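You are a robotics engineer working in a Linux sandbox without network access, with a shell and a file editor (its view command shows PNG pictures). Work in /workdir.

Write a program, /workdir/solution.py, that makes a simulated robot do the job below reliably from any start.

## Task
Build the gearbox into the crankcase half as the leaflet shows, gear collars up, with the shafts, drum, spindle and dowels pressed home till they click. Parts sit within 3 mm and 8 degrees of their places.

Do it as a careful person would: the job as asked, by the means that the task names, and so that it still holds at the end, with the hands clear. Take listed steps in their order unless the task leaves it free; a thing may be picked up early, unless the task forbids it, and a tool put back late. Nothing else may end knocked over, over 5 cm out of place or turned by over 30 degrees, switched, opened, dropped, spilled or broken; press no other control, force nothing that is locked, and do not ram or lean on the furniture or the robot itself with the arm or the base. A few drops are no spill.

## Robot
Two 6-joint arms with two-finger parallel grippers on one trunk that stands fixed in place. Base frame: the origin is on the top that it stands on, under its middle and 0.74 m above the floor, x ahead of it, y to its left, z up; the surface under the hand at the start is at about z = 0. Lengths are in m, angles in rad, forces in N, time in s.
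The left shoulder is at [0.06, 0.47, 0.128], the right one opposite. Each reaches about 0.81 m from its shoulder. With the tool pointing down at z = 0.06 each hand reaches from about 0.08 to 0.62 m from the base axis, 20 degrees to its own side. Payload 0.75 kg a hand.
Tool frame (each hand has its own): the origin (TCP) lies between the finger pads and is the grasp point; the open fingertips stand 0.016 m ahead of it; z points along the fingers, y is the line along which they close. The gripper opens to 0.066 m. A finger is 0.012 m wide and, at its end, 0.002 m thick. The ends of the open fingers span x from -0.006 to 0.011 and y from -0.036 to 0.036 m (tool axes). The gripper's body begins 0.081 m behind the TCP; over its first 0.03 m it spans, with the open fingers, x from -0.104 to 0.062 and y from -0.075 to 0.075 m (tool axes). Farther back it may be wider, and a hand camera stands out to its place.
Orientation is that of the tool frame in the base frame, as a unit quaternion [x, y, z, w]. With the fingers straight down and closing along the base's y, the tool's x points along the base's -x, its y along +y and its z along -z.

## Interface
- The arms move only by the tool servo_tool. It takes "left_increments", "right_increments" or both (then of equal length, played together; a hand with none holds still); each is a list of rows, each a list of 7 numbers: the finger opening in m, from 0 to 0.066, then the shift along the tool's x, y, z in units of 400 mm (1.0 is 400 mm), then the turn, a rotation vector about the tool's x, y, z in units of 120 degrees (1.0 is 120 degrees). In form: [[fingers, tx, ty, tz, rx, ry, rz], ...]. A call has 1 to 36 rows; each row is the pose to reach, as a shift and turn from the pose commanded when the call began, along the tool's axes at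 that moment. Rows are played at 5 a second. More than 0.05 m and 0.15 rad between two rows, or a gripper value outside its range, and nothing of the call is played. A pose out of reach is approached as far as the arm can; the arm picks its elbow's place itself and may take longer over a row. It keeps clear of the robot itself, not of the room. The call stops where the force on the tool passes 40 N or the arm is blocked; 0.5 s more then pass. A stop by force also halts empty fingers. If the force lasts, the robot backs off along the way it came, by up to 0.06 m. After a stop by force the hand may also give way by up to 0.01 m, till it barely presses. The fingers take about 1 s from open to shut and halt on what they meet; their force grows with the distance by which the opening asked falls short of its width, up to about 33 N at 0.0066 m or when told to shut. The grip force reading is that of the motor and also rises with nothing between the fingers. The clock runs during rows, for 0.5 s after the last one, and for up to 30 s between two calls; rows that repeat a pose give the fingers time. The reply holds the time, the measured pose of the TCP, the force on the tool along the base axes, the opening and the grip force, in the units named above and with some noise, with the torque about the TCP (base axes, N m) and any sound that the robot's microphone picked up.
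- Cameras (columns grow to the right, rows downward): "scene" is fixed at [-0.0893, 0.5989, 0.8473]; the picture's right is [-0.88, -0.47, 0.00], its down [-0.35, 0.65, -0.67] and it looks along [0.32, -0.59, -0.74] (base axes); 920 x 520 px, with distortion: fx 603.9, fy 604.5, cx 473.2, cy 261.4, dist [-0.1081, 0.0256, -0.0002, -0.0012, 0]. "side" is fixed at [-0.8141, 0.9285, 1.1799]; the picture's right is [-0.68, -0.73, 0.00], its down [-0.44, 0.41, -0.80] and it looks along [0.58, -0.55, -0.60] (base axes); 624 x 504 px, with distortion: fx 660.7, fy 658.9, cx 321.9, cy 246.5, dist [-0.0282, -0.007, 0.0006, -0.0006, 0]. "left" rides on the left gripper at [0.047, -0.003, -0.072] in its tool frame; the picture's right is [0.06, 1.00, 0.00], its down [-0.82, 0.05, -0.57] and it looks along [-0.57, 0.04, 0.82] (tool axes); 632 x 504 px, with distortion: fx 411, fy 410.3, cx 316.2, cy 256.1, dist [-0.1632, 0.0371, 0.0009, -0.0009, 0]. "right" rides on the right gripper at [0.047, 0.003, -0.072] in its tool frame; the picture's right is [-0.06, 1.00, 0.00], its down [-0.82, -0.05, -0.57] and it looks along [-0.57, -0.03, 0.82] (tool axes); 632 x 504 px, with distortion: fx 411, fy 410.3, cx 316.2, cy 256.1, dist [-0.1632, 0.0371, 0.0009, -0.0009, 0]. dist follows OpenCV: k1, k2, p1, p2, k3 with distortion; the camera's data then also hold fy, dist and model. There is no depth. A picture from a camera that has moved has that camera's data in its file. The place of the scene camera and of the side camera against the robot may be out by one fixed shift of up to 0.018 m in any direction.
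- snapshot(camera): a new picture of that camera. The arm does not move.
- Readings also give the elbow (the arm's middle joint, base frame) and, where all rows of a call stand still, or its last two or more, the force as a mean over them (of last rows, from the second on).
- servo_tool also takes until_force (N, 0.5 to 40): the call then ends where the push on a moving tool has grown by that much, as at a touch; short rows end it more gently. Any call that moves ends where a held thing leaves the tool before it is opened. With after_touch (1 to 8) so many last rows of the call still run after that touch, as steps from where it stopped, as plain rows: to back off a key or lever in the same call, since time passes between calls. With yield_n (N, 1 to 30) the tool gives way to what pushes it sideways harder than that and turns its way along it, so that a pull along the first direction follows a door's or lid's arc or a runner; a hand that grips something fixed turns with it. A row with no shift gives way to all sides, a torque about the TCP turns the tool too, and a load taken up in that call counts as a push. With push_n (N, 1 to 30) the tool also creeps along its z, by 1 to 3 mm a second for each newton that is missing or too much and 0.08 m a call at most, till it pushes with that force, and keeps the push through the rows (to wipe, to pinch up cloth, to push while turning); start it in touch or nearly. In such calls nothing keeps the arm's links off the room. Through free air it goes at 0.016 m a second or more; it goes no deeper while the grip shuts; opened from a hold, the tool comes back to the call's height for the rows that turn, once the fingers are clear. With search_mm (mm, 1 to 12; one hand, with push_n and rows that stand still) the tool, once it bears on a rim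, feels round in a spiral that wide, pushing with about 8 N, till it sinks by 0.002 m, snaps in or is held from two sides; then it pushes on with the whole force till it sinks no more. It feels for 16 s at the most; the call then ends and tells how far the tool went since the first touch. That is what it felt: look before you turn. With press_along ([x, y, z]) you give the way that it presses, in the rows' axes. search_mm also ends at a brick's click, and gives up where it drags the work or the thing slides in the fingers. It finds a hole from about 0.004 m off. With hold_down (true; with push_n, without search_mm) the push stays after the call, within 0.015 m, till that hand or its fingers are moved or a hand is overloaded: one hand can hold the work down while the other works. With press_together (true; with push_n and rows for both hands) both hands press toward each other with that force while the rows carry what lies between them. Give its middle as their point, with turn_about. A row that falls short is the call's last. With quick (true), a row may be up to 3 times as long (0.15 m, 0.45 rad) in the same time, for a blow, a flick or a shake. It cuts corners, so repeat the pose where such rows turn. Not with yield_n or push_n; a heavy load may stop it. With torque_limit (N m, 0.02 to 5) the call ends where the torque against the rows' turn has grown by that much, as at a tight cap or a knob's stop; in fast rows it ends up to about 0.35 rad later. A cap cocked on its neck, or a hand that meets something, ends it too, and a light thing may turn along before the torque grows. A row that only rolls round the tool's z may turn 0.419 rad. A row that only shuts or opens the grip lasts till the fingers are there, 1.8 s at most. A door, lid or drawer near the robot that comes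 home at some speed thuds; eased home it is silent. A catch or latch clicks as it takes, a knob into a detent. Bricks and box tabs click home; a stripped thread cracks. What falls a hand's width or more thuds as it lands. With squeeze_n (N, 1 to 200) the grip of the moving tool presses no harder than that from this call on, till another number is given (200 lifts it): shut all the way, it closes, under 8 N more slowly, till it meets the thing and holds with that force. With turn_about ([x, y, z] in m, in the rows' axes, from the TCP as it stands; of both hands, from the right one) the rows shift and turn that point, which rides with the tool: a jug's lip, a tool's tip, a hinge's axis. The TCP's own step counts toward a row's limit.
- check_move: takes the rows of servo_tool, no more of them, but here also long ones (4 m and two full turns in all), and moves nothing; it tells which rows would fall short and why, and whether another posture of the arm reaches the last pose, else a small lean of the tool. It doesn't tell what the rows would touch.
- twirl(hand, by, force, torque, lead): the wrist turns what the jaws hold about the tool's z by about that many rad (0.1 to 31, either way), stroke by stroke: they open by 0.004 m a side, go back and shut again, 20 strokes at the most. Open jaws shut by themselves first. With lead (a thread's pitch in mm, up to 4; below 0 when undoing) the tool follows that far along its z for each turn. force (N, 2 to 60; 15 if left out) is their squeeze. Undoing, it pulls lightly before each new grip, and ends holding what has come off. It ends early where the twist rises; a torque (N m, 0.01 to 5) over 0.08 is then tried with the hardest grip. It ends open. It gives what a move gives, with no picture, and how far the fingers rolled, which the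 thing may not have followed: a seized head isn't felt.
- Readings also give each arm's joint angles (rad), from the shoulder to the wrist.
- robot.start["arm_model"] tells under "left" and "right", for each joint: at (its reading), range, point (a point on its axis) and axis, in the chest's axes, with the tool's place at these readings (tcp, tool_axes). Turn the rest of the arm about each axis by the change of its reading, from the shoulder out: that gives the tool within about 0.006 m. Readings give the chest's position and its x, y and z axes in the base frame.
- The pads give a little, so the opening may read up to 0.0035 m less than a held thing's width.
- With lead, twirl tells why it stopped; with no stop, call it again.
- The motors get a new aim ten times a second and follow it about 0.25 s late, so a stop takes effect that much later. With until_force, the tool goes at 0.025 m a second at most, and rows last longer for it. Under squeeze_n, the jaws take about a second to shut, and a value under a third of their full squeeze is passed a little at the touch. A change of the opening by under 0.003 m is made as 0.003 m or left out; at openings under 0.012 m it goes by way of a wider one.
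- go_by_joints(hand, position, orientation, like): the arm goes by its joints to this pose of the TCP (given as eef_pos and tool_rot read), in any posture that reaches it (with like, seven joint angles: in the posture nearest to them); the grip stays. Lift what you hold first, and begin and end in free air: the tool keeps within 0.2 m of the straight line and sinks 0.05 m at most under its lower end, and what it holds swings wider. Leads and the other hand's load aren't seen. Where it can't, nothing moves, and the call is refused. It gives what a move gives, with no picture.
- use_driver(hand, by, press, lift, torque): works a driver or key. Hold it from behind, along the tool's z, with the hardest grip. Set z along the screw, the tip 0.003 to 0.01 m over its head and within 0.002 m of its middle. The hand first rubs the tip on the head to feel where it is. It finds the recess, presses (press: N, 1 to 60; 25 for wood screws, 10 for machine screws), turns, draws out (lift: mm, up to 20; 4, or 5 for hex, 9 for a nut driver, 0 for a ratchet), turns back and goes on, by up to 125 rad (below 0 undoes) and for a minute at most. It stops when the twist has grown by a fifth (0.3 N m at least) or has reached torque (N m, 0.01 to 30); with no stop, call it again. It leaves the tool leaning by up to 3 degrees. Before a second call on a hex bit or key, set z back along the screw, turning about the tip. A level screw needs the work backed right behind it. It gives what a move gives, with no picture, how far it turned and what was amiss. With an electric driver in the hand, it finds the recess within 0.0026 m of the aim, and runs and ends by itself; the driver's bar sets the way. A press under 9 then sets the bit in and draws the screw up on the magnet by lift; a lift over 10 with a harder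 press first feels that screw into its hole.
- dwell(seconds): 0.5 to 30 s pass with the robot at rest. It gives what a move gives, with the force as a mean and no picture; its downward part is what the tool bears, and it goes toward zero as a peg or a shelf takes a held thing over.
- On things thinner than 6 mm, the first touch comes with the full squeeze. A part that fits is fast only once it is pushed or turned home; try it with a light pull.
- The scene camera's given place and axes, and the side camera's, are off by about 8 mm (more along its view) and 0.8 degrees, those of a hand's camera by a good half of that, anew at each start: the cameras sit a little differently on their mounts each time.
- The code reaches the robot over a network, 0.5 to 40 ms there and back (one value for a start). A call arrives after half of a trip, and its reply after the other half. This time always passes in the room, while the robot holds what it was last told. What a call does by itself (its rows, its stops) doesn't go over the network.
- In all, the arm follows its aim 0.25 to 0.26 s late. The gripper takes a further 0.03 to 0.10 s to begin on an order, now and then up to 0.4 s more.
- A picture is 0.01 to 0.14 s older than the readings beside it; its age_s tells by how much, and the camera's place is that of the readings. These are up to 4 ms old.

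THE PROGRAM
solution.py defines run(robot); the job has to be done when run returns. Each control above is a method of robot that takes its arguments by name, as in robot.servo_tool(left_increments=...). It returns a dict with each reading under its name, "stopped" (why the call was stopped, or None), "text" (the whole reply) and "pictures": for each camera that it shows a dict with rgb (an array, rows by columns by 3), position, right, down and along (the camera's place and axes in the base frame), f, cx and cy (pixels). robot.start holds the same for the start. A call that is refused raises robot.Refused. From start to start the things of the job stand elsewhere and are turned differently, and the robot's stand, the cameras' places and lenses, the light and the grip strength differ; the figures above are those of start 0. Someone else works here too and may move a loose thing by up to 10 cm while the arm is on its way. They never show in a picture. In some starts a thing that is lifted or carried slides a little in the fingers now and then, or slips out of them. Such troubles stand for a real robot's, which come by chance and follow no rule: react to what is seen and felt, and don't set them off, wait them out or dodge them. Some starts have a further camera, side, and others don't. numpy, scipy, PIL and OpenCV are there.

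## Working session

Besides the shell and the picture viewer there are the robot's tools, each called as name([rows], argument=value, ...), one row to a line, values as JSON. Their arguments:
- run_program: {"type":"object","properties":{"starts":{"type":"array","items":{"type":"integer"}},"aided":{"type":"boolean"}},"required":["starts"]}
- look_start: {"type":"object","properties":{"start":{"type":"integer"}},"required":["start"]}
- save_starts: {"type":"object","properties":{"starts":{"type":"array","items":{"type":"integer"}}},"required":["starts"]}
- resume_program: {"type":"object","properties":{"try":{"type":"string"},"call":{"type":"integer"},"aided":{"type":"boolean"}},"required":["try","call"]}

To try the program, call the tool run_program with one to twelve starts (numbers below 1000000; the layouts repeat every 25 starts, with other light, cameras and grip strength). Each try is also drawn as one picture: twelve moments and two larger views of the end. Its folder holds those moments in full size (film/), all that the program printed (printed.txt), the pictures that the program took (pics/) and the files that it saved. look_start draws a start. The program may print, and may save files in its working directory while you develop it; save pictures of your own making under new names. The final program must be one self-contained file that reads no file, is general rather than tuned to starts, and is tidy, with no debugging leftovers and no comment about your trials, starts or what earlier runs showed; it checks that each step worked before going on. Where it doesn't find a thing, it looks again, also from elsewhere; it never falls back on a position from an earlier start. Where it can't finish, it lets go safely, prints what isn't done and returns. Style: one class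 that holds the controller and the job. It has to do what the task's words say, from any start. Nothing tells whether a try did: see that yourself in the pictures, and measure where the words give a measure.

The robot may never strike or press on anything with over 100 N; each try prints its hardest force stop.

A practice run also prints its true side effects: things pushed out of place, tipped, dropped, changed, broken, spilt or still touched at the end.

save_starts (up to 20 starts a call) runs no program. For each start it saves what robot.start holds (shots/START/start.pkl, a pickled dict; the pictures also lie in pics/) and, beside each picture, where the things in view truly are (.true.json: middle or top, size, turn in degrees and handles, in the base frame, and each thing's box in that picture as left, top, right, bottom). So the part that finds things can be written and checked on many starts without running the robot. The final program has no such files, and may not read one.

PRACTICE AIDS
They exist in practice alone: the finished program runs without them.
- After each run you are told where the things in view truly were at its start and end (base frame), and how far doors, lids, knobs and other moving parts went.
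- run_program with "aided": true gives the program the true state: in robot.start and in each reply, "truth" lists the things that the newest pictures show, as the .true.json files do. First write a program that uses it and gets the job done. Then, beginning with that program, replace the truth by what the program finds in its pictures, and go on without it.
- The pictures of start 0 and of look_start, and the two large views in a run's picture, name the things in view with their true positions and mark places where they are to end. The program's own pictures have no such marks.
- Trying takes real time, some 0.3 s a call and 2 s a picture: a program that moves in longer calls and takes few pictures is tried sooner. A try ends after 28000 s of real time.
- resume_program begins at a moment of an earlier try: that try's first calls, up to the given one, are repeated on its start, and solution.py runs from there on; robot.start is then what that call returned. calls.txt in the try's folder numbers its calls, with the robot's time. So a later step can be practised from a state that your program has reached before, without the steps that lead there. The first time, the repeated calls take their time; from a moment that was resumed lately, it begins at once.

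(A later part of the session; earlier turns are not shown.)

```bash
cd /workdir; sed -n 1,460p gearbox.py
```

```text
"""Builds the gearbox into the crankcase half, in the leaflet's order.

Lengths are in millimetres, angles in radians, and poses are 4 x 4 matrices in the base frame.
"""
from contextlib import suppress
from itertools import product
from types import SimpleNamespace as Record

import cv2
import numpy as np
from scipy.ndimage import map_coordinates
from scipy.optimize import least_squares, linear_sum_assignment
from scipy.spatial import KDTree

DEG = np.pi / 180
X, Y, Z = np.eye(3)


# ---------------------------------------------------------------- poses

def shift(x=0.0, y=0.0, z=0.0):
    pose = np.eye(4)
    pose[:3, 3] = x, y, z
    return pose


def turn(rotation_vector):
    pose = np.eye(4)
    pose[:3, :3] = cv2.Rodrigues(np.asarray(rotation_vector, float))[0]
    return pose


def motion(twist):
    """The pose for a shift and a rotation vector."""
    pose = turn(twist[3:])
    pose[:3, 3] = twist[:3]
    return pose


def twist_of(pose):
    rotation = pose[:3, :3]
    axis = np.array([rotation[2, 1] - rotation[1, 2], rotation[0, 2] - rotation[2, 0],
                     rotation[1, 0] - rotation[0, 1]]) / 2
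    sine, cosine = np.linalg.norm(axis), (np.trace(rotation) - 1) / 2
    if cosine < -0.99:
        return np.r_[pose[:3, 3], cv2.Rodrigues(rotation)[0].ravel()]
    return np.r_[pose[:3, 3], axis * (np.arctan2(sine, cosine) / max(sine, 1e-12))]


def inverse(pose):
    result = np.eye(4)
    result[:3, :3] = pose[:3, :3].T
    result[:3, 3] = -pose[:3, 3] @ pose[:3, :3]
    return result


def carry(pose, points):
    return np.asarray(points, float) @ pose[:3, :3].T + pose[:3, 3]


def unit(vectors):
    return vectors / np.maximum(np.linalg.norm(vectors, axis=-1, keepdims=True), 1e-12)


def pointing_down(heading=0.0, lean=0.0):
    """The tool's attitude; with a lean above zero the fingertips lead along the heading."""
    return turn(Z * heading) @ turn(Y * (np.pi - lean))


# ---------------------------------------------------------------- the arms

SIDE = {"left": -1, "right": 1}
OTHER = {"left": "right", "right": "left"}
SHOULDER = {"left": np.array([60.0, 470.0, 127.9]), "right": np.array([60.0, -470.0, 127.9])}
UPPER_ARM, FOREARM, WRIST_TO_TCP = np.array([59.5, 0.0, 300.0]), 300.0, 199.7
JOINT_RANGE = np.array([[-3.05, -1.81, 0.30, -3.05, 0.20, -3.05], [1.34, 1.22, 3.10, 3.05, 2.19, 3.05]])
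KEEP_OUT = np.array([[60.0, 470.0, 10.0, 140.0], [60.0, -470.0, 10.0, 140.0], [0.0, 0.0, 30.0, 90.0]])
JOINT_PLAY = np.array([4.5, 2.0, 3.0, 2.0, 1.5, 3.0]) * 1e-3
JOINT_PLAY_BY_LOAD = np.array([0.0, 1.05, 0.0, 0.0, 0.0, 0.0]) * 1e-3
JOINT_SAG = np.array([0.0, 2.4, 2.6, 6.0, 2.0, 0.0]) * 1e-3
JOINT_STIFFNESS = np.array([70.0, 200.0, 220.0, 45.0, 75.0, 24.0])
CAMERA_MOUNT = {"left": motion(np.r_[47.0, -3.4, -71.3, np.array([-28.04, -26.46, 83.54]) * DEG]),
                "right": motion(np.r_[46.9, 2.5, -71.7, np.array([-26.82, -28.52, 90.14]) * DEG])}


def arm_chain(hand, joints):
    """The tool's pose, and a point on each joint's axis with that axis."""
    axes = np.array([Z * SIDE[hand], Y, Y, Z * SIDE[hand], Y, Z * SIDE[hand]])
    links = (SHOULDER[hand], np.zeros(3), UPPER_ARM, Z * FOREARM, np.zeros(3), np.zeros(3))
    pose, points, directions = np.eye(4), [], []
    for link, axis, angle in zip(links, axes, joints):
        pose = pose @ motion(np.r_[link, axis * angle])
        points.append(pose[:3, 3])
        directions.append(pose[:3, :3] @ axis)
    return pose @ shift(z=WRIST_TO_TCP), np.array(points), np.array(directions)


def arm_joints(hand, pose):
    """The elbow-up joint angles for a tool pose; a pose out of reach gives a stretched elbow."""
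    wrist = pose[:3, 3] - WRIST_TO_TCP * pose[:3, 2] - SHOULDER[hand]
    upper, crook = np.linalg.norm(UPPER_ARM), np.arctan2(UPPER_ARM[0], UPPER_ARM[2])
    bearing = np.arctan2(wrist[1], wrist[0])
    bend = np.arccos(np.clip((wrist @ wrist - upper ** 2 - FOREARM ** 2) / (2 * upper * FOREARM), -1, 1))
    pitch = (np.arctan2(np.hypot(wrist[0], wrist[1]), wrist[2])
             - np.arctan2(FOREARM * np.sin(bend), upper + FOREARM * np.cos(bend)))
    rest = (turn(Z * bearing) @ turn(Y * (pitch + bend))).T @ pose
    side = SIDE[hand]
    return np.array([bearing * side, pitch - crook, bend + crook, np.arctan2(rest[1, 2], rest[0, 2]) * side,
                     np.arccos(np.clip(rest[2, 2], -1, 1)), np.arctan2(rest[2, 1], -rest[2, 0]) * side])


def within_reach(hand, pose):
    """The pose, drawn toward the shoulder at its own height if it lies too far out."""
    wrist = pose[:3, 3] - WRIST_TO_TCP * pose[:3, 2] - SHOULDER[hand]
    spread = np.hypot(wrist[0], wrist[1])
    excess = max(0.0, 1 - np.sqrt(max(598 ** 2 - wrist[2] ** 2, 1.0)) / spread)
    return shift(*(-excess * wrist[:2])) @ pose


def joint_margin(joints):
    """How far the joints are from their limits, and the upper arm from leaning out over the stand's side."""
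    return min((joints - JOINT_RANGE[0]).min(), (JOINT_RANGE[1] - joints).min(),
               0.19 + np.sin(joints[1]) * np.sin(joints[0]))


def sag_and_play(hand, joints):
    """How far the arm's weight turns each joint, and how far a motor must lead its joint to overcome friction."""
    tool, points, axes = arm_chain(hand, joints)
    torque = np.zeros(6)
    for mass, centre, carried_by in ((0.8, 0.3 * points[1] + 0.7 * points[2], 2),
                                     (0.9, 0.5 * (points[2] + points[3]), 3),
                                     (0.9, carry(tool, [-10, 0, -125]), 6)):
        lever = centre - points[:carried_by]
        torque[:carried_by] += 9.81e-3 * mass * (lever[:, 0] * axes[:carried_by, 1] - lever[:, 1] * axes[:carried_by, 0])
    return JOINT_SAG * torque, JOINT_PLAY + JOINT_PLAY_BY_LOAD * abs(torque)


# ---------------------------------------------------------------- shapes

def disc(radius, bottom, top, x=0.0, y=0.0):
    """A solid is an upright prism: centre, yaw, half length, half width, corner radius, bottom, top."""
    return x, y, 0.0, 0.0, 0.0, radius, bottom, top


def block(start, end, width, bottom, top):
    (x, y), (dx, dy) = np.add(start, end) / 2, np.subtract(end, start)
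    return x, y, np.arctan2(dy, dx), np.hypot(dx, dy) / 2, width / 2, 0.0, bottom, top


def wall(corners, width, bottom, top):
    return [block(start, end, width, bottom, top) for start, end in zip(corners, corners[1:])]


def distances(solids, points):
    """The signed distance from each point to the nearest of the solids."""
    x, y, yaw, length, width, radius, bottom, top = np.asarray(solids, np.float32).T
    points = np.asarray(points, np.float32)
    dx, dy = points[..., :1] - x, points[..., 1:2] - y
    along = abs(dx * np.cos(yaw) + dy * np.sin(yaw)) - length
    across = abs(dy * np.cos(yaw) - dx * np.sin(yaw)) - width
    flat = np.hypot(np.maximum(along, 0), np.maximum(across, 0)) + np.minimum(np.maximum(along, across), 0) - radius
    tall = np.maximum(points[..., 2:] - top, bottom - points[..., 2:])
    return (np.hypot(np.maximum(flat, 0), np.maximum(tall, 0)) + np.minimum(np.maximum(flat, tall), 0)).min(-1)


def outline(solid, spacing):
    """Points round a solid's footprint, and their outward normals."""
    x, y, yaw, length, width, radius = solid[:6]
    if radius:
        angles = np.linspace(0, 2 * np.pi, int(2 * np.pi * radius / spacing) + 4, endpoint=False)
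        normals = np.c_[np.cos(angles), np.sin(angles), 0 * angles]
        return [x, y, 0] + radius * normals, normals
    corners = np.array([[1, 1, 0], [-1, 1, 0], [-1, -1, 0], [1, -1, 0]]) * [length, width, 0]
    sides = [np.linspace(a, b, int(np.linalg.norm(b - a) / spacing) + 1, endpoint=False)
             for a, b in zip(corners, np.roll(corners, -1, 0))]
    normals = np.concatenate([np.tile(normal, (len(side), 1)) for side, normal in zip(sides, (Y, -X, -Y, X))])
    return carry(shift(x, y) @ turn(Z * yaw), np.concatenate(sides)), carry(turn(Z * yaw), normals)


def skin(solids, spacing):
    """Points on the sides of the solids."""
    return np.concatenate([outline(solid, spacing)[0] + Z * height for solid in solids
                           for height in np.linspace(solid[6], solid[7], int((solid[7] - solid[6]) / spacing) + 2)])


def finger_slice(z):
    """The finger's extent along the tool's x and, from its pad outward, along y."""
    sections = np.array([[-72, -30, 24, 8, 30], [-50, -33, 29, 7, 27], [-20, -20, 18, 3.5, 18],
                         [0, -11, 13, 1, 10], [16, -4.5, 9.5, 0, 2.5]])
    return [np.interp(z, sections[:, 0], column) for column in sections[:, 1:].T]


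def finger_skin():
    slices = []
    for z in (16, 13, 10, 6, 2, -2, -7, -12, -18, -25, -32, -40, -48, -56, -64, -72):
        back, front, inner, outer = finger_slice(z)
        middle = (inner + outer) / 2
        slices.append(outline(block((back, middle), (front, middle), outer - inner, z, z), 4.5 - z / 16)[0] + Z * z)
    return np.concatenate(slices)


FINGER = finger_skin()
FINGER_FACE = np.array([[x, 0, z] for z in np.arange(-24, 16.1, 1.0) for x in np.linspace(*finger_slice(z)[:2], 12)])
HAND_BODY = np.concatenate([
    skin([block((-38, 0), (30, 0), 158, -108, -71), block((20, 0), (64, 0), 26, -125, -68),
          block((-122, 0), (-45, 0), 58, -150, -87), block((-18, 0), (10, 0), 130, -72, -71),
          block((-100, 0), (-65, 0), 20, -88, -87)], 13),
    skin([block((-52, 0), (32, 0), 76, -235, -110)], 24)])


def hand_skin(*openings):
    finger = np.concatenate([FINGER + Y * opening / 2 for opening in openings])
    return np.concatenate([finger, finger * [1, -1, 1], HAND_BODY])


def pinch_pose(x, y, low, high, attitude):
    """The tool pose whose pads reach down to `low` and, up to `high`, are centred on the place."""
    face = carry(attitude, FINGER_FACE)
    lowest = face[:, 2].min()
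    centre = face[face[:, 2] <= lowest + high - low].mean(0)
    return shift(x - centre[0], y - centre[1], low - lowest) @ attitude


# ---------------------------------------------------------------- the parts

UNSEEN, BENCH, RED, STEEL, BROWN, YELLOW = range(6)


def model(kind, colour, solids, profiles=(), body=None, bore=0.0):
    """A part as it stands when built in, with its origin on its axis at its foot.

    `solids` are what it bumps with. In a picture it shows its `profiles` and the upright edges of its `body`,
    which can be seen through within the radius `bore`.
    """
    points = skin(solids, 6)
    corners = [np.concatenate([outline(solid, 3)[0] + Z * height for height in solid[6:]]) for solid in solids]
    return Record(kind=kind, colour=colour, solids=np.array(solids), skin=points, corners=corners,
                  body=np.array(body or solids), bore=bore, profiles=profiles, middle=((points.min(0) + points.max(0)) / 2).round(),
                  height=max(solid[7] for solid in solids), radius=max(solid[5] for solid in solids))


def rings(*circles, centre=(0, 0)):
    """Profiles for radii and heights. A profile is a closed line of corners, anticlockwise, with its bottom and top."""
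    angles = np.linspace(0, 2 * np.pi, 41)
    return [(centre + radius * np.c_[np.cos(angles), np.sin(angles)], height, height) for radius, height in circles]


def rectangle(length, width, bottom, top):
    return np.array([(1, 1), (-1, 1), (-1, -1), (1, -1), (1, 1)]) * [length / 2, width / 2], bottom, top


def gear(diameter, height):
    radius, collar = diameter / 2, disc(12, 10, height)
    grooves = [(radius - inset, 10) for inset in (3.0, 4.2) if radius > 17]
    return model("gear", STEEL, [disc(radius, 0, 10), collar],
                 rings((7.6, height), (12, height), (12, 10), (radius + 1.8, 10), *grooves), [collar])


def shaft(colour, solids, circles):
    return model("shaft", colour, [disc(6, 0, 11.5), *solids], rings((5.9, 0), *circles))


PRONG = [(47, 14.7), (39, 14.7), (30.5, 11), (25.5, 3)]
FORK_SIDE = np.array([(28.7, 3), (31.5, 9), (38, 12.7), (47.8, 12.8), (47.8, 16.8), (40.5, 17.2), (36, 16.3),
                      (29, 12.2), (24.5, 6), (6, 6)])
FORK_PROFILE = np.r_[FORK_SIDE[::-1] * [1, -1], FORK_SIDE], 0, 4
PINION_TEETH = [(radius, (18 * tooth + flank) * DEG) for tooth in range(21)
                for radius, flank in ((13.3, -5.8), (16.4, -2.5), (16.4, 2.5), (13.3, 5.8))][:81]
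PINION_PROFILE = np.array([(radius * np.cos(angle), radius * np.sin(angle)) for radius, angle in PINION_TEETH]), 10, 10
SHAFT_TIP = [disc(6.7, 78, 85), disc(5.6, 86.5, 89)]
MODELS = {
    "mainshaft": shaft(STEEL, [disc(10.1, 11.5, 27.5), disc(7.3, 27.5, 78), *SHAFT_TIP],
                       [(10.1, 21.5), (10.1, 27.5), (6.7, 78), (5, 89)]),
    "countershaft": shaft(STEEL, [disc(7.3, 11.5, 78), *SHAFT_TIP], [(7.2, 11.5), (6.7, 78), (5, 89)]),
    "kick spindle": shaft(BROWN, [disc(12.2, 11.5, 15), disc(7.5, 15, 102.5), disc(5.5, 102.5, 104.5)],
                          [(12.2, 11.5), (12, 15), (7.5, 15), (7.5, 102.5), (5.5, 104.5)]),
    "largest countershaft gear": gear(58, 16),
    "large countershaft gear": gear(52, 16),
    "small countershaft gear": gear(46, 16),
    "smallest countershaft gear": gear(37, 13),
    "small mainshaft gear": gear(26, 16),
    "medium mainshaft gear": gear(32, 16),
    "large mainshaft gear": gear(42, 13),
    "kick pinion": model("gear", BROWN, [disc(14.5, 0, 10)], [*rings((7.6, 10)), PINION_PROFILE], [disc(12.6, 0, 10)]),
    "shift fork": model("fork", YELLOW, [disc(8, 0, 16), block((5, 0), (27, 0), 11.5, 0, 4), *wall(PRONG, 4.3, 0, 4),
                                           *wall(np.multiply(PRONG, [1, -1]), 4.3, 0, 4)],
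                        [*rings((5.3, 16), (8, 16), (8, 0)), FORK_PROFILE], [disc(8, 0, 16)]),
    "thrust washer": model("washer", STEEL, [disc(13, 0, 2)], rings((7.7, 2), (13, 2), (13, 0))),
    "shift drum": model("drum", STEEL, [disc(6, 0, 12), disc(15, 12, 68), disc(6, 68, 80)],
                        rings((5, 0), (6, 1), (6, 12), (15, 12.5), (15, 67.5), (6, 68), (6, 79), (5, 80)),
                        [disc(6, 1, 12), disc(15, 12.5, 67.5), disc(6, 68, 79)]),
    "oil strainer": model("strainer", STEEL, [block((-18, 0), (18, 0), 5, 0, 34)],
                          [rectangle(36, 5, 0, 34), rectangle(26, 0.1, 4.5, 4.5)], bore=14),
    "case dowel": model("dowel", STEEL, [disc(5, 0, 24)], rings((3.4, 0), (4, 0), (5, 1), (5, 23), (4, 24), (3.4, 24)),
                        [disc(5, 1, 23)], 3.5)}

MAIN, COUNTER, RAIL, SPINDLE, DRUM = (0, 0), (0, -40), (35.7, -20), (-23.7, -77.8), (63, -20)
DOWELS = (-50, 72), (52, -94)


def stage(name, place, seat, entry, drops=(0,), yaw=0.0):
    """A part's place in the case, the heights of its foot when seated and when entering, and where it may be let go."""
    return Record(name=name, seat=shift(*place, seat) @ turn(Z * yaw * DEG), entry=entry, drops=drops)


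STAGES = (
    stage("countershaft", COUNTER, 28.5, 40, (0, 3)), stage("mainshaft", MAIN, 28.5, 40, (0, 3)),
    stage("largest countershaft gear", COUNTER, 40, 117.5, (0, 8, 16)),
    stage("small mainshaft gear", MAIN, 56, 117.5, (0, 8)), stage("large countershaft gear", COUNTER, 56, 117.5, (0, 8)),
    stage("shift fork", RAIL, 66, 106.5, yaw=-150.7),
    stage("medium mainshaft gear", MAIN, 72, 117.5, (0, 8)), stage("small countershaft gear", COUNTER, 72, 117.5, (0, 8)),
    stage("shift fork", RAIL, 82, 106.5, yaw=150.7),
    stage("large mainshaft gear", MAIN, 88, 117.5, (0, 6)), stage("smallest countershaft gear", COUNTER, 88, 117.5, (0, 6)),
    stage("thrust washer", MAIN, 101, 117.5, (1, 4)), stage("thrust washer", COUNTER, 101, 117.5, (1, 4)),
    stage("kick spindle", SPINDLE, 28.5, 40, (0, 3)), stage("shift drum", DRUM, 28.5, 40, (0, 3)),
    stage("kick pinion", SPINDLE, 45, 133, (0, 8, 16, 26)), stage("oil strainer", (-43, 22), 27, 44, (0, 5), 90),
    stage("case dowel", DOWELS[0], 45, 55, (0, 2, 4)), stage("case dowel", DOWELS[1], 45, 55, (0, 2, 4)))
PRESSED = ("shaft", "drum", "dowel")
# For each kind of part: the depth at which it is surely in, and the forces that feel it in.
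ENTRY = {"shaft": (5, (4, 7, 10)), "drum": (5, (4, 7, 10)), "dowel": (5.8, (4, 6, 8)), "fork": (7, (4, 7, 9)),
         "strainer": (5, (3, 5, 7)), "gear": (8, (2, 4, 5)), "washer": (7, (1, 2, 3))}

RIM = [(-59, -75), (-60, 0), (-56, 50), (-47, 85), (-30, 106), (0, 114), (30, 108), (48, 90), (55, 60), (63, 30),
       (82, 5), (87, -20), (81, -55), (62, -86), (35, -100), (-10, -111), (-40, -104), (-54, -92), (-59, -75)]
CASE = [block((-80, -2.5), (110, -2.5), 265, 0, 8), block((-55, -5), (50, -5), 190, 0, 22), *wall(RIM, 9, 0, 54),
        disc(19.5, 0, 40, *MAIN), disc(19.5, 0, 40, *COUNTER), disc(33.5, 0, 39, 6, 72), disc(12, 0, 40, *SPINDLE),
        disc(12, 0, 40, *DRUM), *(disc(10, 0, 55, *place) for place in DOWELS), disc(7, 0, 66, *RAIL), disc(5, 0, 106.5, *RAIL),
        block((-43.2, 0), (-43.2, 8), 13, 0, 44), block((-43.2, 36), (-43.2, 44), 13, 0, 44),
        *(disc(7, 0, 54, *lug) for lug in ((-62, 33), (-62, -77), (-12, -113), (75, -58), (87, 2), (55, 72), (42, 101), (-14, 114))),
        *(disc(8, 0, 15, x, y) for x in (-68, 98) for y in (-123, 118))]
ROBOT = [disc(54, 0, 65), disc(42, 0, 130), disc(28, 0, 260, -20),
         *(disc(radius, 0, top, *SHOULDER[hand][:2]) for hand in SIDE for radius, top in ((108, 16), (72, 90), (64, 200)))]
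RACKS = (
    Record(length=213, width=46, ribs=[],
           slots=(("mainshaft", shift(-80.5, 0, 6)), ("countershaft", shift(-30.5, 0, 6)), ("kick spindle", shift(79.5, 0, 6)))),
    Record(length=136, width=90, ribs=[block((-29, 11), (-29, 43), 7, 0, 24), block((27, 11), (27, 43), 7, 0, 24),
                                       block((14, -21), (60, -21), 18, 0, 24)],
           slots=(("thrust washer", shift(-29, 27, 24)), ("thrust washer", shift(27, 27, 24)), ("oil strainer", shift(37, -21, 16)))))
RACK_TOP = 16.0


# ---------------------------------------------------------------- pictures

def project(view, points):
    local = carry(inverse(view.camera), points)
    depth = np.maximum(local[..., 2], 1.0)
    x, y = np.clip(local[..., 0] / depth, -1.4, 1.4), np.clip(local[..., 1] / depth, -1.4, 1.4)
    k1, k2, p1, p2 = view.distortion[:4]
    r2 = x * x + y * y
    gain = 1 + k1 * r2 + k2 * r2 * r2
    bent = np.stack([x * gain + 2 * p1 * x * y + p2 * (r2 + 2 * x * x),
                     y * gain + p1 * (r2 + 2 * y * y) + 2 * p2 * x * y], -1)
    return bent * view.focal + view.centre


def sight_lines(view, pixels):
    matrix = np.array([[view.focal[0], 0, view.centre[0]], [0, view.focal[1], view.centre[1]], [0, 0, 1]])
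    flat = cv2.undistortPointsIter(np.asarray(pixels, float).reshape(-1, 1, 2), matrix, view.distortion,
                                   None, None, (cv2.TERM_CRITERIA_COUNT, 12, 0)).reshape(-1, 2)
    return np.c_[flat, np.ones(len(flat))] @ view.camera[:3, :3].T


def onto_level(view, pixels, height):
    lines, eye = sight_lines(view, pixels), view.camera[:3, 3]
    return eye + lines * ((height - eye[2]) / np.minimum(lines[:, 2], -1e-3))[:, None]


def sample(image, pixels):
    return map_coordinates(image, [pixels[..., 1], pixels[..., 0]], order=1, mode="nearest")


def colour_channels(rgb):
    red, green, blue = cv2.split(cv2.GaussianBlur(rgb.astype(np.float32), (0, 0), 0.7))
    return {"light": np.log((red + green + blue) / 3 + 8), "red": 2 * (red - green) / (red + green + 16),
            "blue": 2 * (blue - red) / (blue + red + 16)}


def finger_mask(view):
    mask = np.zeros(view.rgb.shape[:2], np.uint8)
    camera = Record(**{**vars(view), "camera": inverse(view.tool) @ view.camera})
    for side in (1, -1):
        finger = (FINGER[FINGER[:, 2] > -58] + Y * (view.width / 2 - 0.3)) * [1, side, 1]
        cv2.fillConvexPoly(mask, cv2.convexHull(project(camera, finger).astype(np.int32)), 1)
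    return cv2.dilate(mask, np.ones((5, 5), np.uint8)) > 0


def edge_field(view):
    """Edge strength and direction at each pixel, as a complex number of twice the normal's angle."""
    if not hasattr(view, "edges"):
        field = 0
        for name, gain in (("light", 1.0), ("red", 1.3), ("blue", 1.6)):
            smooth = cv2.GaussianBlur(view.channels[name], (0, 0), 0.5 if name == "light" else 0.9)
            field = field + (gain / 8 * (cv2.Sobel(smooth, -1, 1, 0) + 1j * cv2.Sobel(smooth, -1, 0, 1))) ** 2
        view.hidden = finger_mask(view)
        view.edges = np.where(view.hidden, 0, field).astype(np.complex64)
    return view.edges


def visible_edges(view, shape, pose, spacing):
    """Points on the part's edges that the camera can see, in the part's frame, with their picture normals."""
    eye, points, tangents = carry(inverse(pose), view.camera[:3, 3]), [], []
    for solid in shape.body:
        x, y, _, _, _, radius, bottom, top = solid
        if radius:
            tangent = np.arccos(min(1.0, radius / np.hypot(eye[0] - x, eye[1] - y)))
            angles = np.arctan2(eye[1] - y, eye[0] - x) + np.array([-tangent, tangent])
            posts = np.c_[x + radius * np.cos(angles), y + radius * np.sin(angles), [0, 0]]
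        else:
            posts = outline(solid, np.inf)[0]
        heights = np.arange(bottom + spacing, top - spacing / 2, spacing)[:, None] if top - bottom > 2.5 else np.zeros((0, 1))
        points += [post + heights * Z for post in posts]
        tangents += [np.tile(Z, (len(posts) * len(heights), 1))]
    for corners, bottom, top in shape.profiles:
        lengths = np.r_[0, np.cumsum(np.linalg.norm(np.diff(corners, axis=0), axis=1))]
        marks = np.linspace(0.2, lengths[-1] - 0.2, int(lengths[-1] / spacing) + 8)
        rim, before, after = (np.c_[np.interp(at, lengths, corners[:, 0]), np.interp(at, lengths, corners[:, 1]), 0 * at]
                              for at in (marks, marks - 0.2, marks + 0.2))
        directions = unit(after - before)
        facing = (((eye - rim) * np.cross(directions, Z)).sum(1) > 0) & (bottom < top)
        points += [rim + Z * top, rim[facing] + Z * bottom]
        tangents += [directions, directions[facing]]
    points, tangents = np.concatenate(points), np.concatenate(tangents)
    rays = points[:, None] + unit(eye - points)[:, None] * np.geomspace(1.2, 90, 16)[:, None]
    clear = ((distances(shape.body, rays) > -0.12) | (np.hypot(rays[..., 0], rays[..., 1]) < shape.bore)).all(1)
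    points, tangents = points[clear], tangents[clear]
    pixels = project(view, carry(pose, points))
    along = unit(project(view, carry(pose, points + 0.1 * tangents)) - pixels)
    edge_field(view)
    shown = (pixels > 4).all(1) & (pixels < np.array(view.rgb.shape[1::-1]) - 5).all(1)
    shown[shown] = ~view.hidden[tuple(pixels[shown].round().astype(int).T[::-1])]
    return points[shown], np.c_[along[:, 1], -along[:, 0]][shown]


def edge_match(view, pixels, normals):
    """How well the picture has an edge with these normals at these pixels, from -1 to 1, and its strength."""
    field = sample(edge_field(view), pixels)
    strength = (field * (normals[..., 0] - 1j * normals[..., 1]) ** 2).real
    return strength / (abs(field) + 0.025 ** 2), np.sqrt(np.maximum(strength, 0))


def fit_part(views, shape, pose, freedom):
    """Fits a part's edges to pictures, from a pose that may be off by a few of `freedom`'s twists.

    The twists are in the part's frame. Gives the pose and the share of its edges that were found;
    edge points that crowd together in a picture count as one.
    """
    spacing = max(0.7, min(np.linalg.norm(view.camera[:3, 3] - pose[:3, 3]) for view in views) / 130)

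    def linearised(weights):
        moved = pose @ motion(weights @ freedom)
        for view in views:
            points, normals = visible_edges(view, shape, moved, spacing)
            pixels = project(view, carry(moved, points))
            slopes = np.stack([project(view, carry(pose @ motion(weights @ freedom + 0.05 * twist), points)) - pixels
                               for twist in freedom], -1) / 0.05
            yield view, pixels, normals, slopes, 1 / KDTree(pixels).query_ball_point(pixels, 1.7, return_length=True)

    def refine(weights, reaches):
        for reach in reaches:
            rows, misses, trust, count = [], [], [], 0
```

```bash
cd /workdir; sed -n 460,900p gearbox.py
```

```text
            rows, misses, trust, count = [], [], [], 0
            for view, pixels, normals, slopes, shares in linearised(weights):
                steps = np.arange(-reach - 0.5, reach + 0.6, 0.5)
                match, strength = edge_match(view, pixels[:, None] + steps[:, None] * normals[:, None], normals[:, None])
                middle = strength[:, 1:-1]
                peaks = (middle >= strength[:, :-2]) & (middle > strength[:, 2:]) & (match[:, 1:-1] > 0.3)
                merit = peaks * np.sqrt(middle) * match[:, 1:-1] / (1 + (steps[1:-1] / reach) ** 2)
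                best, each = merit.argmax(1) + 1, np.arange(len(pixels))
                before, peak, after = (strength[each, best + k] for k in (-1, 0, 1))
                misses.append(steps[best] + 0.25 * (before - after) / np.minimum(before - 2 * peak + after, -1e-9))
                trust.append(np.where(merit.max(1) > 0, match[each, best] * shares, 0))
                count += shares.sum()
                rows.append(np.einsum("nak,na->nk", slopes, normals))
            rows, misses, trust = map(np.concatenate, (rows, misses, trust))
            misses, step = np.where(trust > 0, misses, 0), np.zeros(len(freedom))
            for _ in range(4):
                weight = 0.3 * trust / (1 + ((misses - rows @ step) / (0.4 + reach / 5)) ** 2)
                step = np.linalg.solve(rows.T * weight @ rows + np.eye(len(freedom)), rows.T * weight @ misses - weights)
            weights = weights + step
        found = (trust * np.exp(-(misses - rows @ step) ** 2 / 2)).sum() / max(count, expected, 40)
        return found - 0.002 * weights @ weights, weights, found

    trials = np.random.default_rng(0).normal(size=(2500, len(freedom)))
    scores, expected = -0.004 * (trials ** 2).sum(1), 0
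    for view, pixels, normals, slopes, shares in linearised(np.zeros(len(freedom))):
        some, expected = slice(None, None, len(pixels) // 120 + 1), expected + shares.sum()
        field = edge_field(view) / (abs(edge_field(view)) + 0.025 ** 2)
        field = cv2.GaussianBlur(field.real, (0, 0), 1.5) + 1j * cv2.GaussianBlur(field.imag, (0, 0), 1.5)
        spots = (pixels[some] + np.einsum("nak,tk->tna", slopes[some], trials)).round().astype(int)
        values = field[spots[..., 1].clip(0, field.shape[0] - 1), spots[..., 0].clip(0, field.shape[1] - 1)]
        scores += (values @ (normals[some, 0] - 1j * normals[some, 1]) ** 2).real / max(values.shape[1], 30) / len(views)
    starts = [np.zeros(len(freedom))]
    for _ in range(3):
        starts.append(trials[scores.argmax()])
        scores -= 0.1 * (np.linalg.norm((trials - starts[-1]) @ (freedom * [1, 1, 1, 15, 15, 15]), axis=1) < spacing * 2)
    _, weights, _ = max((refine(start, (4, 3, 2)) for start in starts), key=lambda result: result[0])
    _, weights, found = refine(weights, (2, 2))
    return pose @ motion(weights @ freedom), found


def freedoms(pose, frame, shifts, turns):
    """Twists of a part at `pose`, along and about the axes of another frame, of the sizes given."""
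    local = inverse(pose) @ frame
    axes, origin = local[:3, :3].T, local[:3, 3]
    twists = [np.r_[axis * size, 0, 0, 0] for axis, size in zip(axes, shifts)]
    twists += [np.r_[np.cross(origin, axis), axis] * size * DEG for axis, size in zip(axes, turns)]
    return np.array([twist for twist in twists if twist.any()])


# ---------------------------------------------------------------- finding things

CELL = 2.0
GRID = np.stack(np.meshgrid(np.arange(-80, 820, CELL), np.arange(-620, 620, CELL), [0.0], indexing="ij"), -1)[:, :, 0]
WORK_AREA = (abs(GRID[..., 0] - 370) < 370) & (abs(GRID[..., 1]) < 540)
SURVEY = ((520, 0), (330, 160), (130, 110), (150, 320), (350, 350), (480, 190), (600, 340),
          (130, -90), (320, -190), (160, -290), (350, -390), (480, -210), (600, -350))


def tints(view):
    """The colour of each pixel, judged against the grey of the fingers."""
    if not hasattr(view, "tints"):
        edge_field(view)
        blue, red = (view.channels[name] - np.median(view.channels[name][view.hidden]) for name in ("blue", "red"))
        glare = view.channels["light"] > np.log(222)
        bench = ((blue > 0.16) & ~view.hidden & ~glare).astype(np.float32)
        level = (cv2.blur(blue * bench, (121, 121)) + 0.02 * 0.28) / (cv2.blur(bench, (121, 121)) + 0.02)
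        view.tints = np.select([view.hidden, glare, blue > level - 0.13, red > 0.66, blue > -0.3, red > -0.34 * blue],
                               [UNSEEN, STEEL, BENCH, RED, STEEL, BROWN], YELLOW).astype(np.uint8)
    return view.tints


def tints_at(view, points):
    pixels = project(view, points).astype(np.float32)
    return cv2.remap(tints(view), pixels[..., 0], pixels[..., 1], cv2.INTER_NEAREST)


def chart(views, heights):
    """For each cell of the grid at these heights, the share of each colour in what the views show of it."""
    points, votes = GRID + Z * np.asarray(heights)[..., None], np.zeros((6, *GRID.shape[:2]), np.float32)
    for view in views:
        lines = view.camera[:3, 3] - points
        steepness = lines[..., 2] / np.linalg.norm(lines, axis=-1)
        votes += (tints_at(view, points) == np.arange(6)[:, None, None]) * (steepness > 0.45) * steepness ** 4
    return votes / np.maximum(votes[BENCH:].sum(0), 1e-9)


def patches(mask, width):
    """The cells of each connected patch that is at least so wide, as points."""
    size = int(width / CELL)
    kernel = cv2.getStructuringElement(cv2.MORPH_ELLIPSE, (size, size))
    count, labels = cv2.connectedComponents(cv2.morphologyEx(mask.astype(np.uint8), cv2.MORPH_OPEN, kernel))
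    return [GRID[labels == label] for label in range(1, count)]


def widened(mask, margin):
    size = 2 * int(margin / CELL) + 1
    return cv2.dilate(np.uint8(mask), cv2.getStructuringElement(cv2.MORPH_ELLIPSE, (size, size))) > 0


def cells_near(point, radius):
    return np.hypot(GRID[..., 0] - point[0], GRID[..., 1] - point[1]) < radius


def cells_of(points):
    """The rows and the columns of the grid under these points."""
    return tuple(np.clip(((points - GRID[0, 0])[..., axis] / CELL).round().astype(np.int32), 0, GRID.shape[axis] - 1) for axis in (0, 1))


def relief(things):
    """How high these things reach over each cell of the grid, by what they cover low down."""
    hulls, heights = [], np.zeros(GRID.shape[:2], np.float32)
    for thing in things:
        for solid in thing.solids:
            rim = outline(solid, 8)[0]
            hulls.append(carry(thing.pose, np.r_[rim + Z * solid[6], rim + Z * min(solid[7], solid[6] + 110)]))
    for hull in sorted(hulls, key=lambda points: points[:, 2].max()):
        cv2.fillConvexPoly(heights, cv2.convexHull(np.c_[cells_of(hull)[::-1]]), hull[:, 2].max())
    return heights


def settled(shape, pose, ground):
    """The pose in which a part comes to rest on the ground's relief, propped up where that is uneven."""
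    middle, slopes = carry(pose, shape.middle), np.array(list(product(np.arange(-0.48, 0.5, 0.04), repeat=2)))
    points = carry(pose, shape.skin)
    gaps = points[:, 2] - ground[cells_of(points)]
    drops = (gaps + slopes @ (points - middle)[:, :2].T).min(1)
    best = np.argmax(drops - 2 * np.linalg.norm(slopes, axis=1))
    return shift(*middle - Z * drops[best]) @ turn(np.cross(np.r_[slopes[best], 0], Z)) @ shift(*-middle) @ pose


def bounding_box(points):
    """The middle of the smallest rectangle round the points, the angle of its long side, and its sides."""
    centre, sides, angle = cv2.minAreaRect(points[:, :2].astype(np.float32))
    return np.r_[centre, 0], (angle + 90 * (sides[0] < sides[1])) * DEG, max(sides) + CELL, min(sides) + CELL


def best_views(views, centre, radius, count=2):
    """The views that show a place most fully, most closely and against the barest ground."""
    around = (np.asarray(centre) + outline(disc(radius, 0, 0), radius / 6)[0])[None]

    def merit(view):
        colours, line = tints_at(view, around), view.camera[:3, 3] - centre
        clear = np.mean((colours == BENCH) | (colours == RED))
        return np.mean(colours != UNSEEN) ** 5 * (0.2 + clear) * line[2] ** 3 / (line @ line) ** 2

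    ranked = sorted(((merit(view), index) for index, view in enumerate(views)), reverse=True)[:count]
    return [views[index] for value, index in ranked if value >= 0.5 * ranked[0][0]]


def match_silhouette(view, shape, pose, reach):
    """Slides a part over the bench to where its silhouette fits a picture best; gives the fit, to 1, and the pose."""
    scale = view.focal[0] / np.linalg.norm(view.camera[:3, 3] - pose[:3, 3])
    band, reach = int(3 * scale) + 1, int(reach * scale) + 1
    hulls = [project(view, carry(pose, points)) for points in shape.corners]
    corner = np.floor(np.concatenate(hulls).min(0)).astype(int) - band
    size = np.minimum(np.ceil(np.concatenate(hulls).max(0)).astype(int) + band - corner, 700)
    inside = np.zeros(size[::-1], np.uint8)
    for hull in hulls:
        cv2.fillConvexPoly(inside, cv2.convexHull((hull - corner).round().astype(np.int32)), 1)
    kernel = cv2.getStructuringElement(cv2.MORPH_ELLIPSE, (2 * band + 1, 2 * band + 1))
    core, outside = cv2.erode(inside, kernel), cv2.dilate(inside, kernel) - inside
    lining = inside - core + 0.25 * core
    colours = cv2.warpAffine(tints(view), np.c_[np.eye(2), reach - corner], tuple(size + 2 * reach), flags=cv2.INTER_NEAREST)
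    own = cv2.morphologyEx(np.uint8(colours == shape.colour), cv2.MORPH_CLOSE, kernel) > 0
    bare = ((colours == BENCH) | (colours == RED)) & ~own
    scores = (cv2.matchTemplate((own + 0.4 * (colours > RED) * ~own).astype(np.float32), np.float32(lining / lining.sum()), cv2.TM_CCORR)
              + cv2.matchTemplate((bare + 0.5 * ~bare * ~own).astype(np.float32), np.float32(outside / outside.sum()), cv2.TM_CCORR) - 1)
    _, score, _, spot = cv2.minMaxLoc(scores)
    centre = carry(pose, shape.middle)
    moved = onto_level(view, project(view, centre) + spot - reach, centre[2])[0]
    return score, shift(*(moved - centre)) @ pose


def teeth_fit(views, shape, pose):
    """How toothed a gear's face looks at this model's radius, against the radius where it looks most so."""
    radii, angles, ripple = np.arange(10, 33, 0.25), np.linspace(0, 2 * np.pi, 360), 0
    points = carry(pose, radii[:, None, None] * np.c_[np.cos(angles), np.sin(angles), 0 * angles] + Z * 10)
    for view in views:
        light = sample(view.channels["light"], project(view, points))
        ripple = ripple + np.median(abs(light[:, 3:] - light[:, :-3]), axis=1)
    ripple = np.convolve(ripple, np.ones(9), "same")
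    return np.interp(shape.radius + 0.2, radii, ripple) / ripple.max()


def end_for_end(shape, pose):
    return pose @ shift(z=shape.height) @ turn(X * np.pi)


def drum_by_grooves(views, pose):
    """The drum's pose, turned end for end if its grooves say so: the foot's half has two wide plain bands."""
    heights, evidence = np.arange(15, 65.1, 0.5), 0.0
    plain = 1.0 * ((heights < 19.5) | (abs(heights - 35.5) < 3))
    for view in views:
        eye = carry(inverse(pose), view.camera[:3, 3])
        angles = np.arctan2(eye[1], eye[0]) + np.linspace(-0.9, 0.9, 25)
        points = 15 * np.c_[np.cos(angles), np.sin(angles), 0 * angles][:, None] + heights[:, None] * Z
        evidence += sample(view.channels["light"], project(view, carry(pose, points))).mean(0) @ (plain - plain[::-1])
    return pose if evidence > 0 else end_for_end(MODELS["shift drum"], pose)


def levelled(shape, pose):
    """A part set flat on the bench with its middle over the origin, turned as little as may be from its pose."""
    axis, upright = pose[:3, 2], abs(pose[2, 2]) > 0.7
    normal = np.cross(axis, Z * np.sign(axis[2]) if upright else unit(axis * [1, 1, 0]))
    rest = turn(unit(normal) * np.arcsin(np.linalg.norm(normal))) @ shift(*-pose[:3, 3]) @ pose
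    centre = carry(rest, shape.middle)
    return shift(-centre[0], -centre[1], -carry(rest, np.concatenate(shape.corners))[:, 2].min()) @ rest


def look_alikes(shape, pose):
    """The poses of a lying part that have much the same silhouette."""
    about_middle = shift(*shape.middle) @ turn(Y * 90 * DEG) @ shift(*-shape.middle)
    return [pose] + {"shaft": [end_for_end(shape, pose)], "strainer": [pose @ about_middle]}.get(shape.kind, [])


def resting_poses(shape):
    """The ways in which a part can lie on the bench with its middle over the origin."""
    spins = [turn(Z * angle) for angle in np.arange(0, 180 if shape.kind in ("dowel", "drum") else 360, 15) * DEG]
    if shape.kind in ("gear", "washer", "fork"):
        return [spin @ shift(-shape.middle[0]) for spin in spins[:None if shape.kind == "fork" else 1]]
    side = shift(z=shape.radius or 2.5) @ turn(Y * 90 * DEG) @ turn(Z * 90 * DEG) @ shift(z=-shape.height / 2)
    return [spin @ side for spin in spins]


# ---------------------------------------------------------------- the case

CASE_CIRCLES = (
    (0, 0, 40, 12.85, "red", -1), (0, 0, 40, 9.2, "red", 1), (0, -40, 40, 12.85, "red", -1), (0, -40, 40, 9.2, "red", 1),
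    (6, 72, 38.3, 21.4, "red", -1), (6, 72, 38.3, 15.5, "red", 1), (0, 0, 40, 19.2, "light", -1),
    (0, -40, 40, 19.2, "light", -1), (6, 72, 38.3, 33.3, "light", -1), (-23.7, -77.9, 40, 12.1, "light", -1),
    (63, -20, 40, 12.1, "light", -1), (-50, 72, 55, 9.8, "light", -1), (52, -94, 55, 9.8, "light", -1))
CASE_RINGS = [*(ring for x, y, z, radius, _, _ in CASE_CIRCLES for ring in rings((radius, z), centre=(x, y))),
              *(ring for place in (MAIN, COUNTER, SPINDLE, DRUM) for ring in rings((6.2, 39.8), centre=place)),
              *(ring for place in DOWELS for ring in rings((4.8, 54.6), centre=place)), *rings((5, 106.4), centre=RAIL)]
PLATE = np.array([[-80.0, -135.0], [110.0, -135.0], [110.0, 130.0], [-80.0, 130.0]])
PLATE_TOP = 8.0


def case_edges(eye):
    """Edge samples of the case for an eye in its frame: points, outward normals, channels, signs."""
    angles = np.linspace(0, 2 * np.pi, 48, endpoint=False)
    spokes = np.c_[np.cos(angles), np.sin(angles), 0 * angles]
    groups = [(np.array([x, y, z]) + radius * spokes, spokes, channel, sign)
              for x, y, z, radius, channel, sign in CASE_CIRCLES]
    for start, end in zip(PLATE, np.roll(PLATE, -1, 0)):
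        outward = unit(np.array([end[1] - start[1], start[0] - end[0], 0]))
        height = 0.0 if (eye[:2] - start) @ outward[:2] > 0 else PLATE_TOP
        groups.append((np.linspace([*start, height], [*end, height], 32)[1:-1], np.tile(outward, (30, 1)), "red", -1))
    return (np.concatenate([group[0] for group in groups]), np.concatenate([group[1] for group in groups]),
            np.concatenate([[group[2]] * len(group[0]) for group in groups]),
            np.concatenate([[group[3]] * len(group[0]) for group in groups]))


def find_seals(view):
    """A rough pose of the case from the red seals of its two small bearings, or None."""
    contours, nesting = cv2.findContours((view.channels["red"] > 0.45).astype(np.uint8),
                                         cv2.RETR_CCOMP, cv2.CHAIN_APPROX_NONE)
    seals = []
    for hole, links in zip(contours, nesting[0] if contours else ()):
        if links[3] < 0 or len(hole) < 24 or not 0.25 < cv2.contourArea(hole) / cv2.contourArea(contours[links[3]]) < 0.75:
            continue
        rim = onto_level(view, contours[links[3]][:, 0], 40)[:, :2]
        centre = np.linalg.lstsq(np.c_[2 * rim, np.ones(len(rim))], (rim ** 2).sum(1), rcond=None)[0][:2]
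        radii = np.linalg.norm(rim - centre, axis=1)
        if 9 < radii.mean() < 17 and radii.std() < 0.1 * radii.mean() and centre[0] < 520:
            seals.append(centre)
    if len(seals) != 2:
        return None
    counter, main = sorted(seals, key=lambda centre: centre[1])
    step = main - counter
    if not 30 < np.linalg.norm(step) < 50:
        return None
    eye = view.camera[:3, 3]
    origin = eye + (np.r_[main, 40] - eye) * 40 / np.linalg.norm(step)
    return shift(*origin) @ turn(Z * np.arctan2(-step[0], step[1])) @ shift(z=-40)


def fit_case(view, pose):
    """Fits the case's edges from a rough pose; gives the pose and its covariance, or None."""
    for reach, count in ((4, 192), (8, 288), (8, None), (6, None), (4, None), (3, None), (2, None), (2, None)):
        points, normals, channels, signs = (item[:count] for item in case_edges(carry(inverse(pose), view.camera[:3, 3])))
        pixels = project(view, carry(pose, points))
        along = unit(project(view, carry(pose, points + 0.1 * np.cross(Z, normals))) - pixels)
        across = np.c_[along[:, 1], -along[:, 0]]
        across *= np.sign(((project(view, carry(pose, points + 0.1 * normals)) - pixels) * across).sum(1))[:, None]
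        steps = np.arange(-reach - 1, reach + 1.1, 0.5)
        lines = pixels[:, None] + steps[:, None] * across[:, None]
        profile = np.where((channels == "red")[:, None], sample(view.channels["red"], lines) / 2,
                           sample(view.channels["light"], lines))
        slope = (profile[:, 2:] - profile[:, :-2]) * signs[:, None]
        best = np.clip(slope.argmax(1), 1, slope.shape[1] - 2)
        before, peak, after = (slope[np.arange(len(best)), best + k] for k in (-1, 0, 1))
        offset = steps[1:-1][best] + 0.25 * (before - after) / np.minimum(before - 2 * peak + after, -1e-9)
        good = ((peak > 0.04) & (peak >= before) & (peak >= after) & (pixels > 3).all(1)
                & (pixels < np.array(view.rgb.shape[1::-1]) - 4).all(1))
        found = (pixels + offset[:, None] * across)[good]

        def misfit(twist):
            moved = project(view, carry(pose @ motion(twist * [1, 1, 1, .01, .01, .01]), points[good]))
            return np.r_[((moved - found) * across[good]).sum(1), 0.05 * twist]

        fit = least_squares(misfit, np.zeros(6), loss="cauchy", f_scale=max(0.3, reach / 6), max_nfev=12)
        pose = pose @ motion(fit.x * [1, 1, 1, .01, .01, .01])
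    close = abs(fit.fun) < 0.5
    if close.sum() < 300 or np.median(abs(fit.fun)) > 0.42:
        return None
    jacobian = fit.jac[close] / [1, 1, 1, .01, .01, .01]
    return pose, np.linalg.inv(jacobian.T @ jacobian)


def likeliest_offset(misses, sight):
    """Where an opening most likely lies from its estimate, after touches that missed it.

    The estimate is least sure along the camera's line of sight.
    """
    steps = np.arange(-4, 4.1, 0.25)
    offsets = np.stack(np.meshgrid(steps, steps, [0.0], indexing="ij"), -1)[:, :, 0]
    spread = 0.7 ** 2 * np.eye(2) + 1.2 ** 2 * np.outer(sight[:2], sight[:2])
    belief = (1 + (offsets[..., :2] @ np.linalg.inv(spread) * offsets[..., :2]).sum(-1) / 5) ** -3.5
    for miss in misses:
        belief *= 1 - 0.8 * np.exp(-((offsets - miss)[..., :2] ** 2).sum(-1) / (2 * 0.65 ** 2))
    belief = cv2.GaussianBlur(belief, (0, 0), 2)
    return offsets[np.unravel_index(belief.argmax(), belief.shape)]


class GearboxBuilder:
    """The controller of both arms, and the job."""

    def __init__(self, robot):
        self.robot = robot
        self.reading = dict(robot.start)
        self.offsets = {hand: np.zeros(6) for hand in SIDE}
        self.mount = {hand: CAMERA_MOUNT[hand].copy() for hand in SIDE}
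        self.seatings = {hand: [] for hand in SIDE}
        self.lead = {hand: np.zeros(6) for hand in SIDE}
        self.opening = {hand: min(66.0, self.width(hand)) for hand in SIDE}
        self.case = None
        self.sightings = []
        self.fixtures = [Record(pose=np.eye(4), solids=ROBOT)]
        self.parts = [Record(name=stage.name, model=MODELS[stage.name], solids=MODELS[stage.name].solids,
                             stage=stage, pose=None, find=None, hand=None, built=False, fallen=False, ends_known=False)
                      for stage in STAGES]
        self.racks, self.finds, self.held = {}, [], None
        self.mistakes, self.mishaps, self.least_score = [], [], 0.85
        self.ground = np.zeros(GRID.shape[:2], np.float32)
        self.filled = self.unchecked = np.zeros(GRID.shape[:2], bool)
        self.clutter, self.last_seen = [], np.array([300.0, 0.0, 0.0])

    # ------------------------------------------------------------ readings

    def width(self, hand):
        return 1000 * self.reading[hand + "_width"]

    def fell_short(self):
        return "out of reach" in self.reading["text"]

    def joints(self, hand):
        """The motors' angles, sharpened by the finer reading of the tool's position."""
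        joints = np.delete(np.array(self.reading[hand + "_joint angles"], float), 2)
        tool, points, axes = arm_chain(hand, joints)
        jacobian = np.cross(axes, tool[:3, 3] - points).T
        miss = 1000 * np.array(self.reading[hand + "_eef_pos"]) - tool[:3, 3]
        return joints + jacobian.T @ np.linalg.solve(jacobian @ jacobian.T + 1e3 * np.eye(3), miss)

    def true_tool(self, hand, joints, offsets=None):
        offsets = self.offsets[hand] if offsets is None else offsets
        return arm_chain(hand, joints + offsets)[0]

    def tool(self, hand):
        return self.true_tool(hand, self.joints(hand))

    def joints_for(self, hand, pose):
        return arm_joints(hand, pose) - self.offsets[hand]

    def look(self, hand):
        """A picture from a hand's camera. Its given place tells the joints' angles, once its given mount is known."""
        picture, given = self.robot.snapshot(camera=hand)["pictures"][hand], np.eye(4)
        u, _, vt = np.linalg.svd(np.c_[picture["right"], picture["down"], picture["along"]])
        given[:3, :3], given[:3, 3] = u @ vt, 1000 * np.asarray(picture["position"])
        self.seatings[hand].append(twist_of(inverse(arm_chain(hand, self.joints(hand))[0] @ CAMERA_MOUNT[hand]) @ given))
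        joints = arm_joints(hand, given @ inverse(CAMERA_MOUNT[hand] @ motion(np.median(self.seatings[hand], axis=0))))
        tool = self.true_tool(hand, joints)
        return Record(hand=hand, joints=joints, tool=tool, camera=tool @ self.mount[hand], rgb=picture["rgb"],
                      width=self.width(hand), channels=colour_channels(picture["rgb"]),
                      focal=np.array([picture["f"], picture["fy"]]), distortion=np.asarray(picture["dist"], float),
                      centre=np.array([picture["cx"], picture["cy"]]) - 0.5)

    # ------------------------------------------------------------ moving

    def command(self, hand):
        """The joint angles that the motors aim at."""
        joints = self.joints(hand)
        return joints - sag_and_play(hand, joints)[0] + self.lead[hand]

    def send(self, hand, poses, way, hold=1, touching=False):
        """Sends poses for the motors to aim at; `way` is the direction in which each joint is to end its move."""
        start, aims = self.joints(hand), [arm_chain(hand, self.command(hand))[0]]
        for pose in poses:
            step = twist_of(inverse(aims[-1]) @ pose)
            count = int(max(np.linalg.norm(step[:3]) / 46, np.linalg.norm(step[3:]) / 0.14)) + 1
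            aims += [aims[-1] @ motion(share * step) for share in np.arange(1, count + 1) / count]
        for first in range(0, len(aims) - 1, 33):
            twists = [twist_of(inverse(aims[first]) @ aim) for aim in aims[first + 1:first + 34]]
            rows = [[self.opening[hand] / 1000, *(twist[:3] / 400).tolist(), *(twist[3:] / (120 * DEG)).tolist()] for twist in twists]
            self.reading = self.robot.servo_tool(**{hand + "_increments": rows + rows[-1:] * hold})
            if self.reading["stopped"]:
                break
        end = self.joints(hand)
        sag, play = sag_and_play(hand, end)
        lead = (arm_joints(hand, aims[-1]) - end + sag + np.pi) % (2 * np.pi) - np.pi
        if self.reading["stopped"]:
            lead = np.zeros(6)
        elif not touching:
            lead = np.where((abs(end - start) > 2e-3) & (way != 0), way * play, np.clip(lead, -play, play))
        self.lead[hand] = lead
        if self.held and self.width(self.held.hand) < 1.5:
            raise InterruptedError(f"the {self.held.name} has slipped")
        return self.reading["stopped"]

    def play(self, hand, path, push=0.0, **options):
        """Sends a joint path, leading each joint by its sag, its friction and the push asked for."""
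        last, way, poses = self.joints(hand), np.zeros(6), []
        for joints in path:
            moving = abs(joints - last) > 5e-4
            way, last = np.where(moving, np.sign(joints - last), way), np.where(moving, joints, last)
            sag, play = sag_and_play(hand, joints)
            poses.append(arm_chain(hand, joints - sag + way * play + push)[0])
        return self.send(hand, poses, way, **options)

    def slide(self, hand, point, places, speed=2.5, **options):
        """Brings a point of the tool through places nearby by shifts alone, which the arm follows best."""
        joints, lead, way, poses = self.joints(hand), self.lead[hand], np.zeros(6), []
        aim, corners = arm_chain(hand, self.command(hand))[0], np.vstack([carry(self.tool(hand), point), places])
        for target in np.concatenate([np.linspace(start, end, min(int(np.linalg.norm(end - start) / speed) + 2, 30))[1:]
                                      for start, end in zip(corners, corners[1:])]):
            sag, play = sag_and_play(hand, joints)
            for _ in range(25):
                lead = (arm_joints(hand, aim) + sag - joints + np.pi) % (2 * np.pi) - np.pi
                step = lead - np.clip(lead, -play, play)
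                miss = target - carry(self.true_tool(hand, joints + step), point)
                if np.linalg.norm(miss) < 0.1:
```

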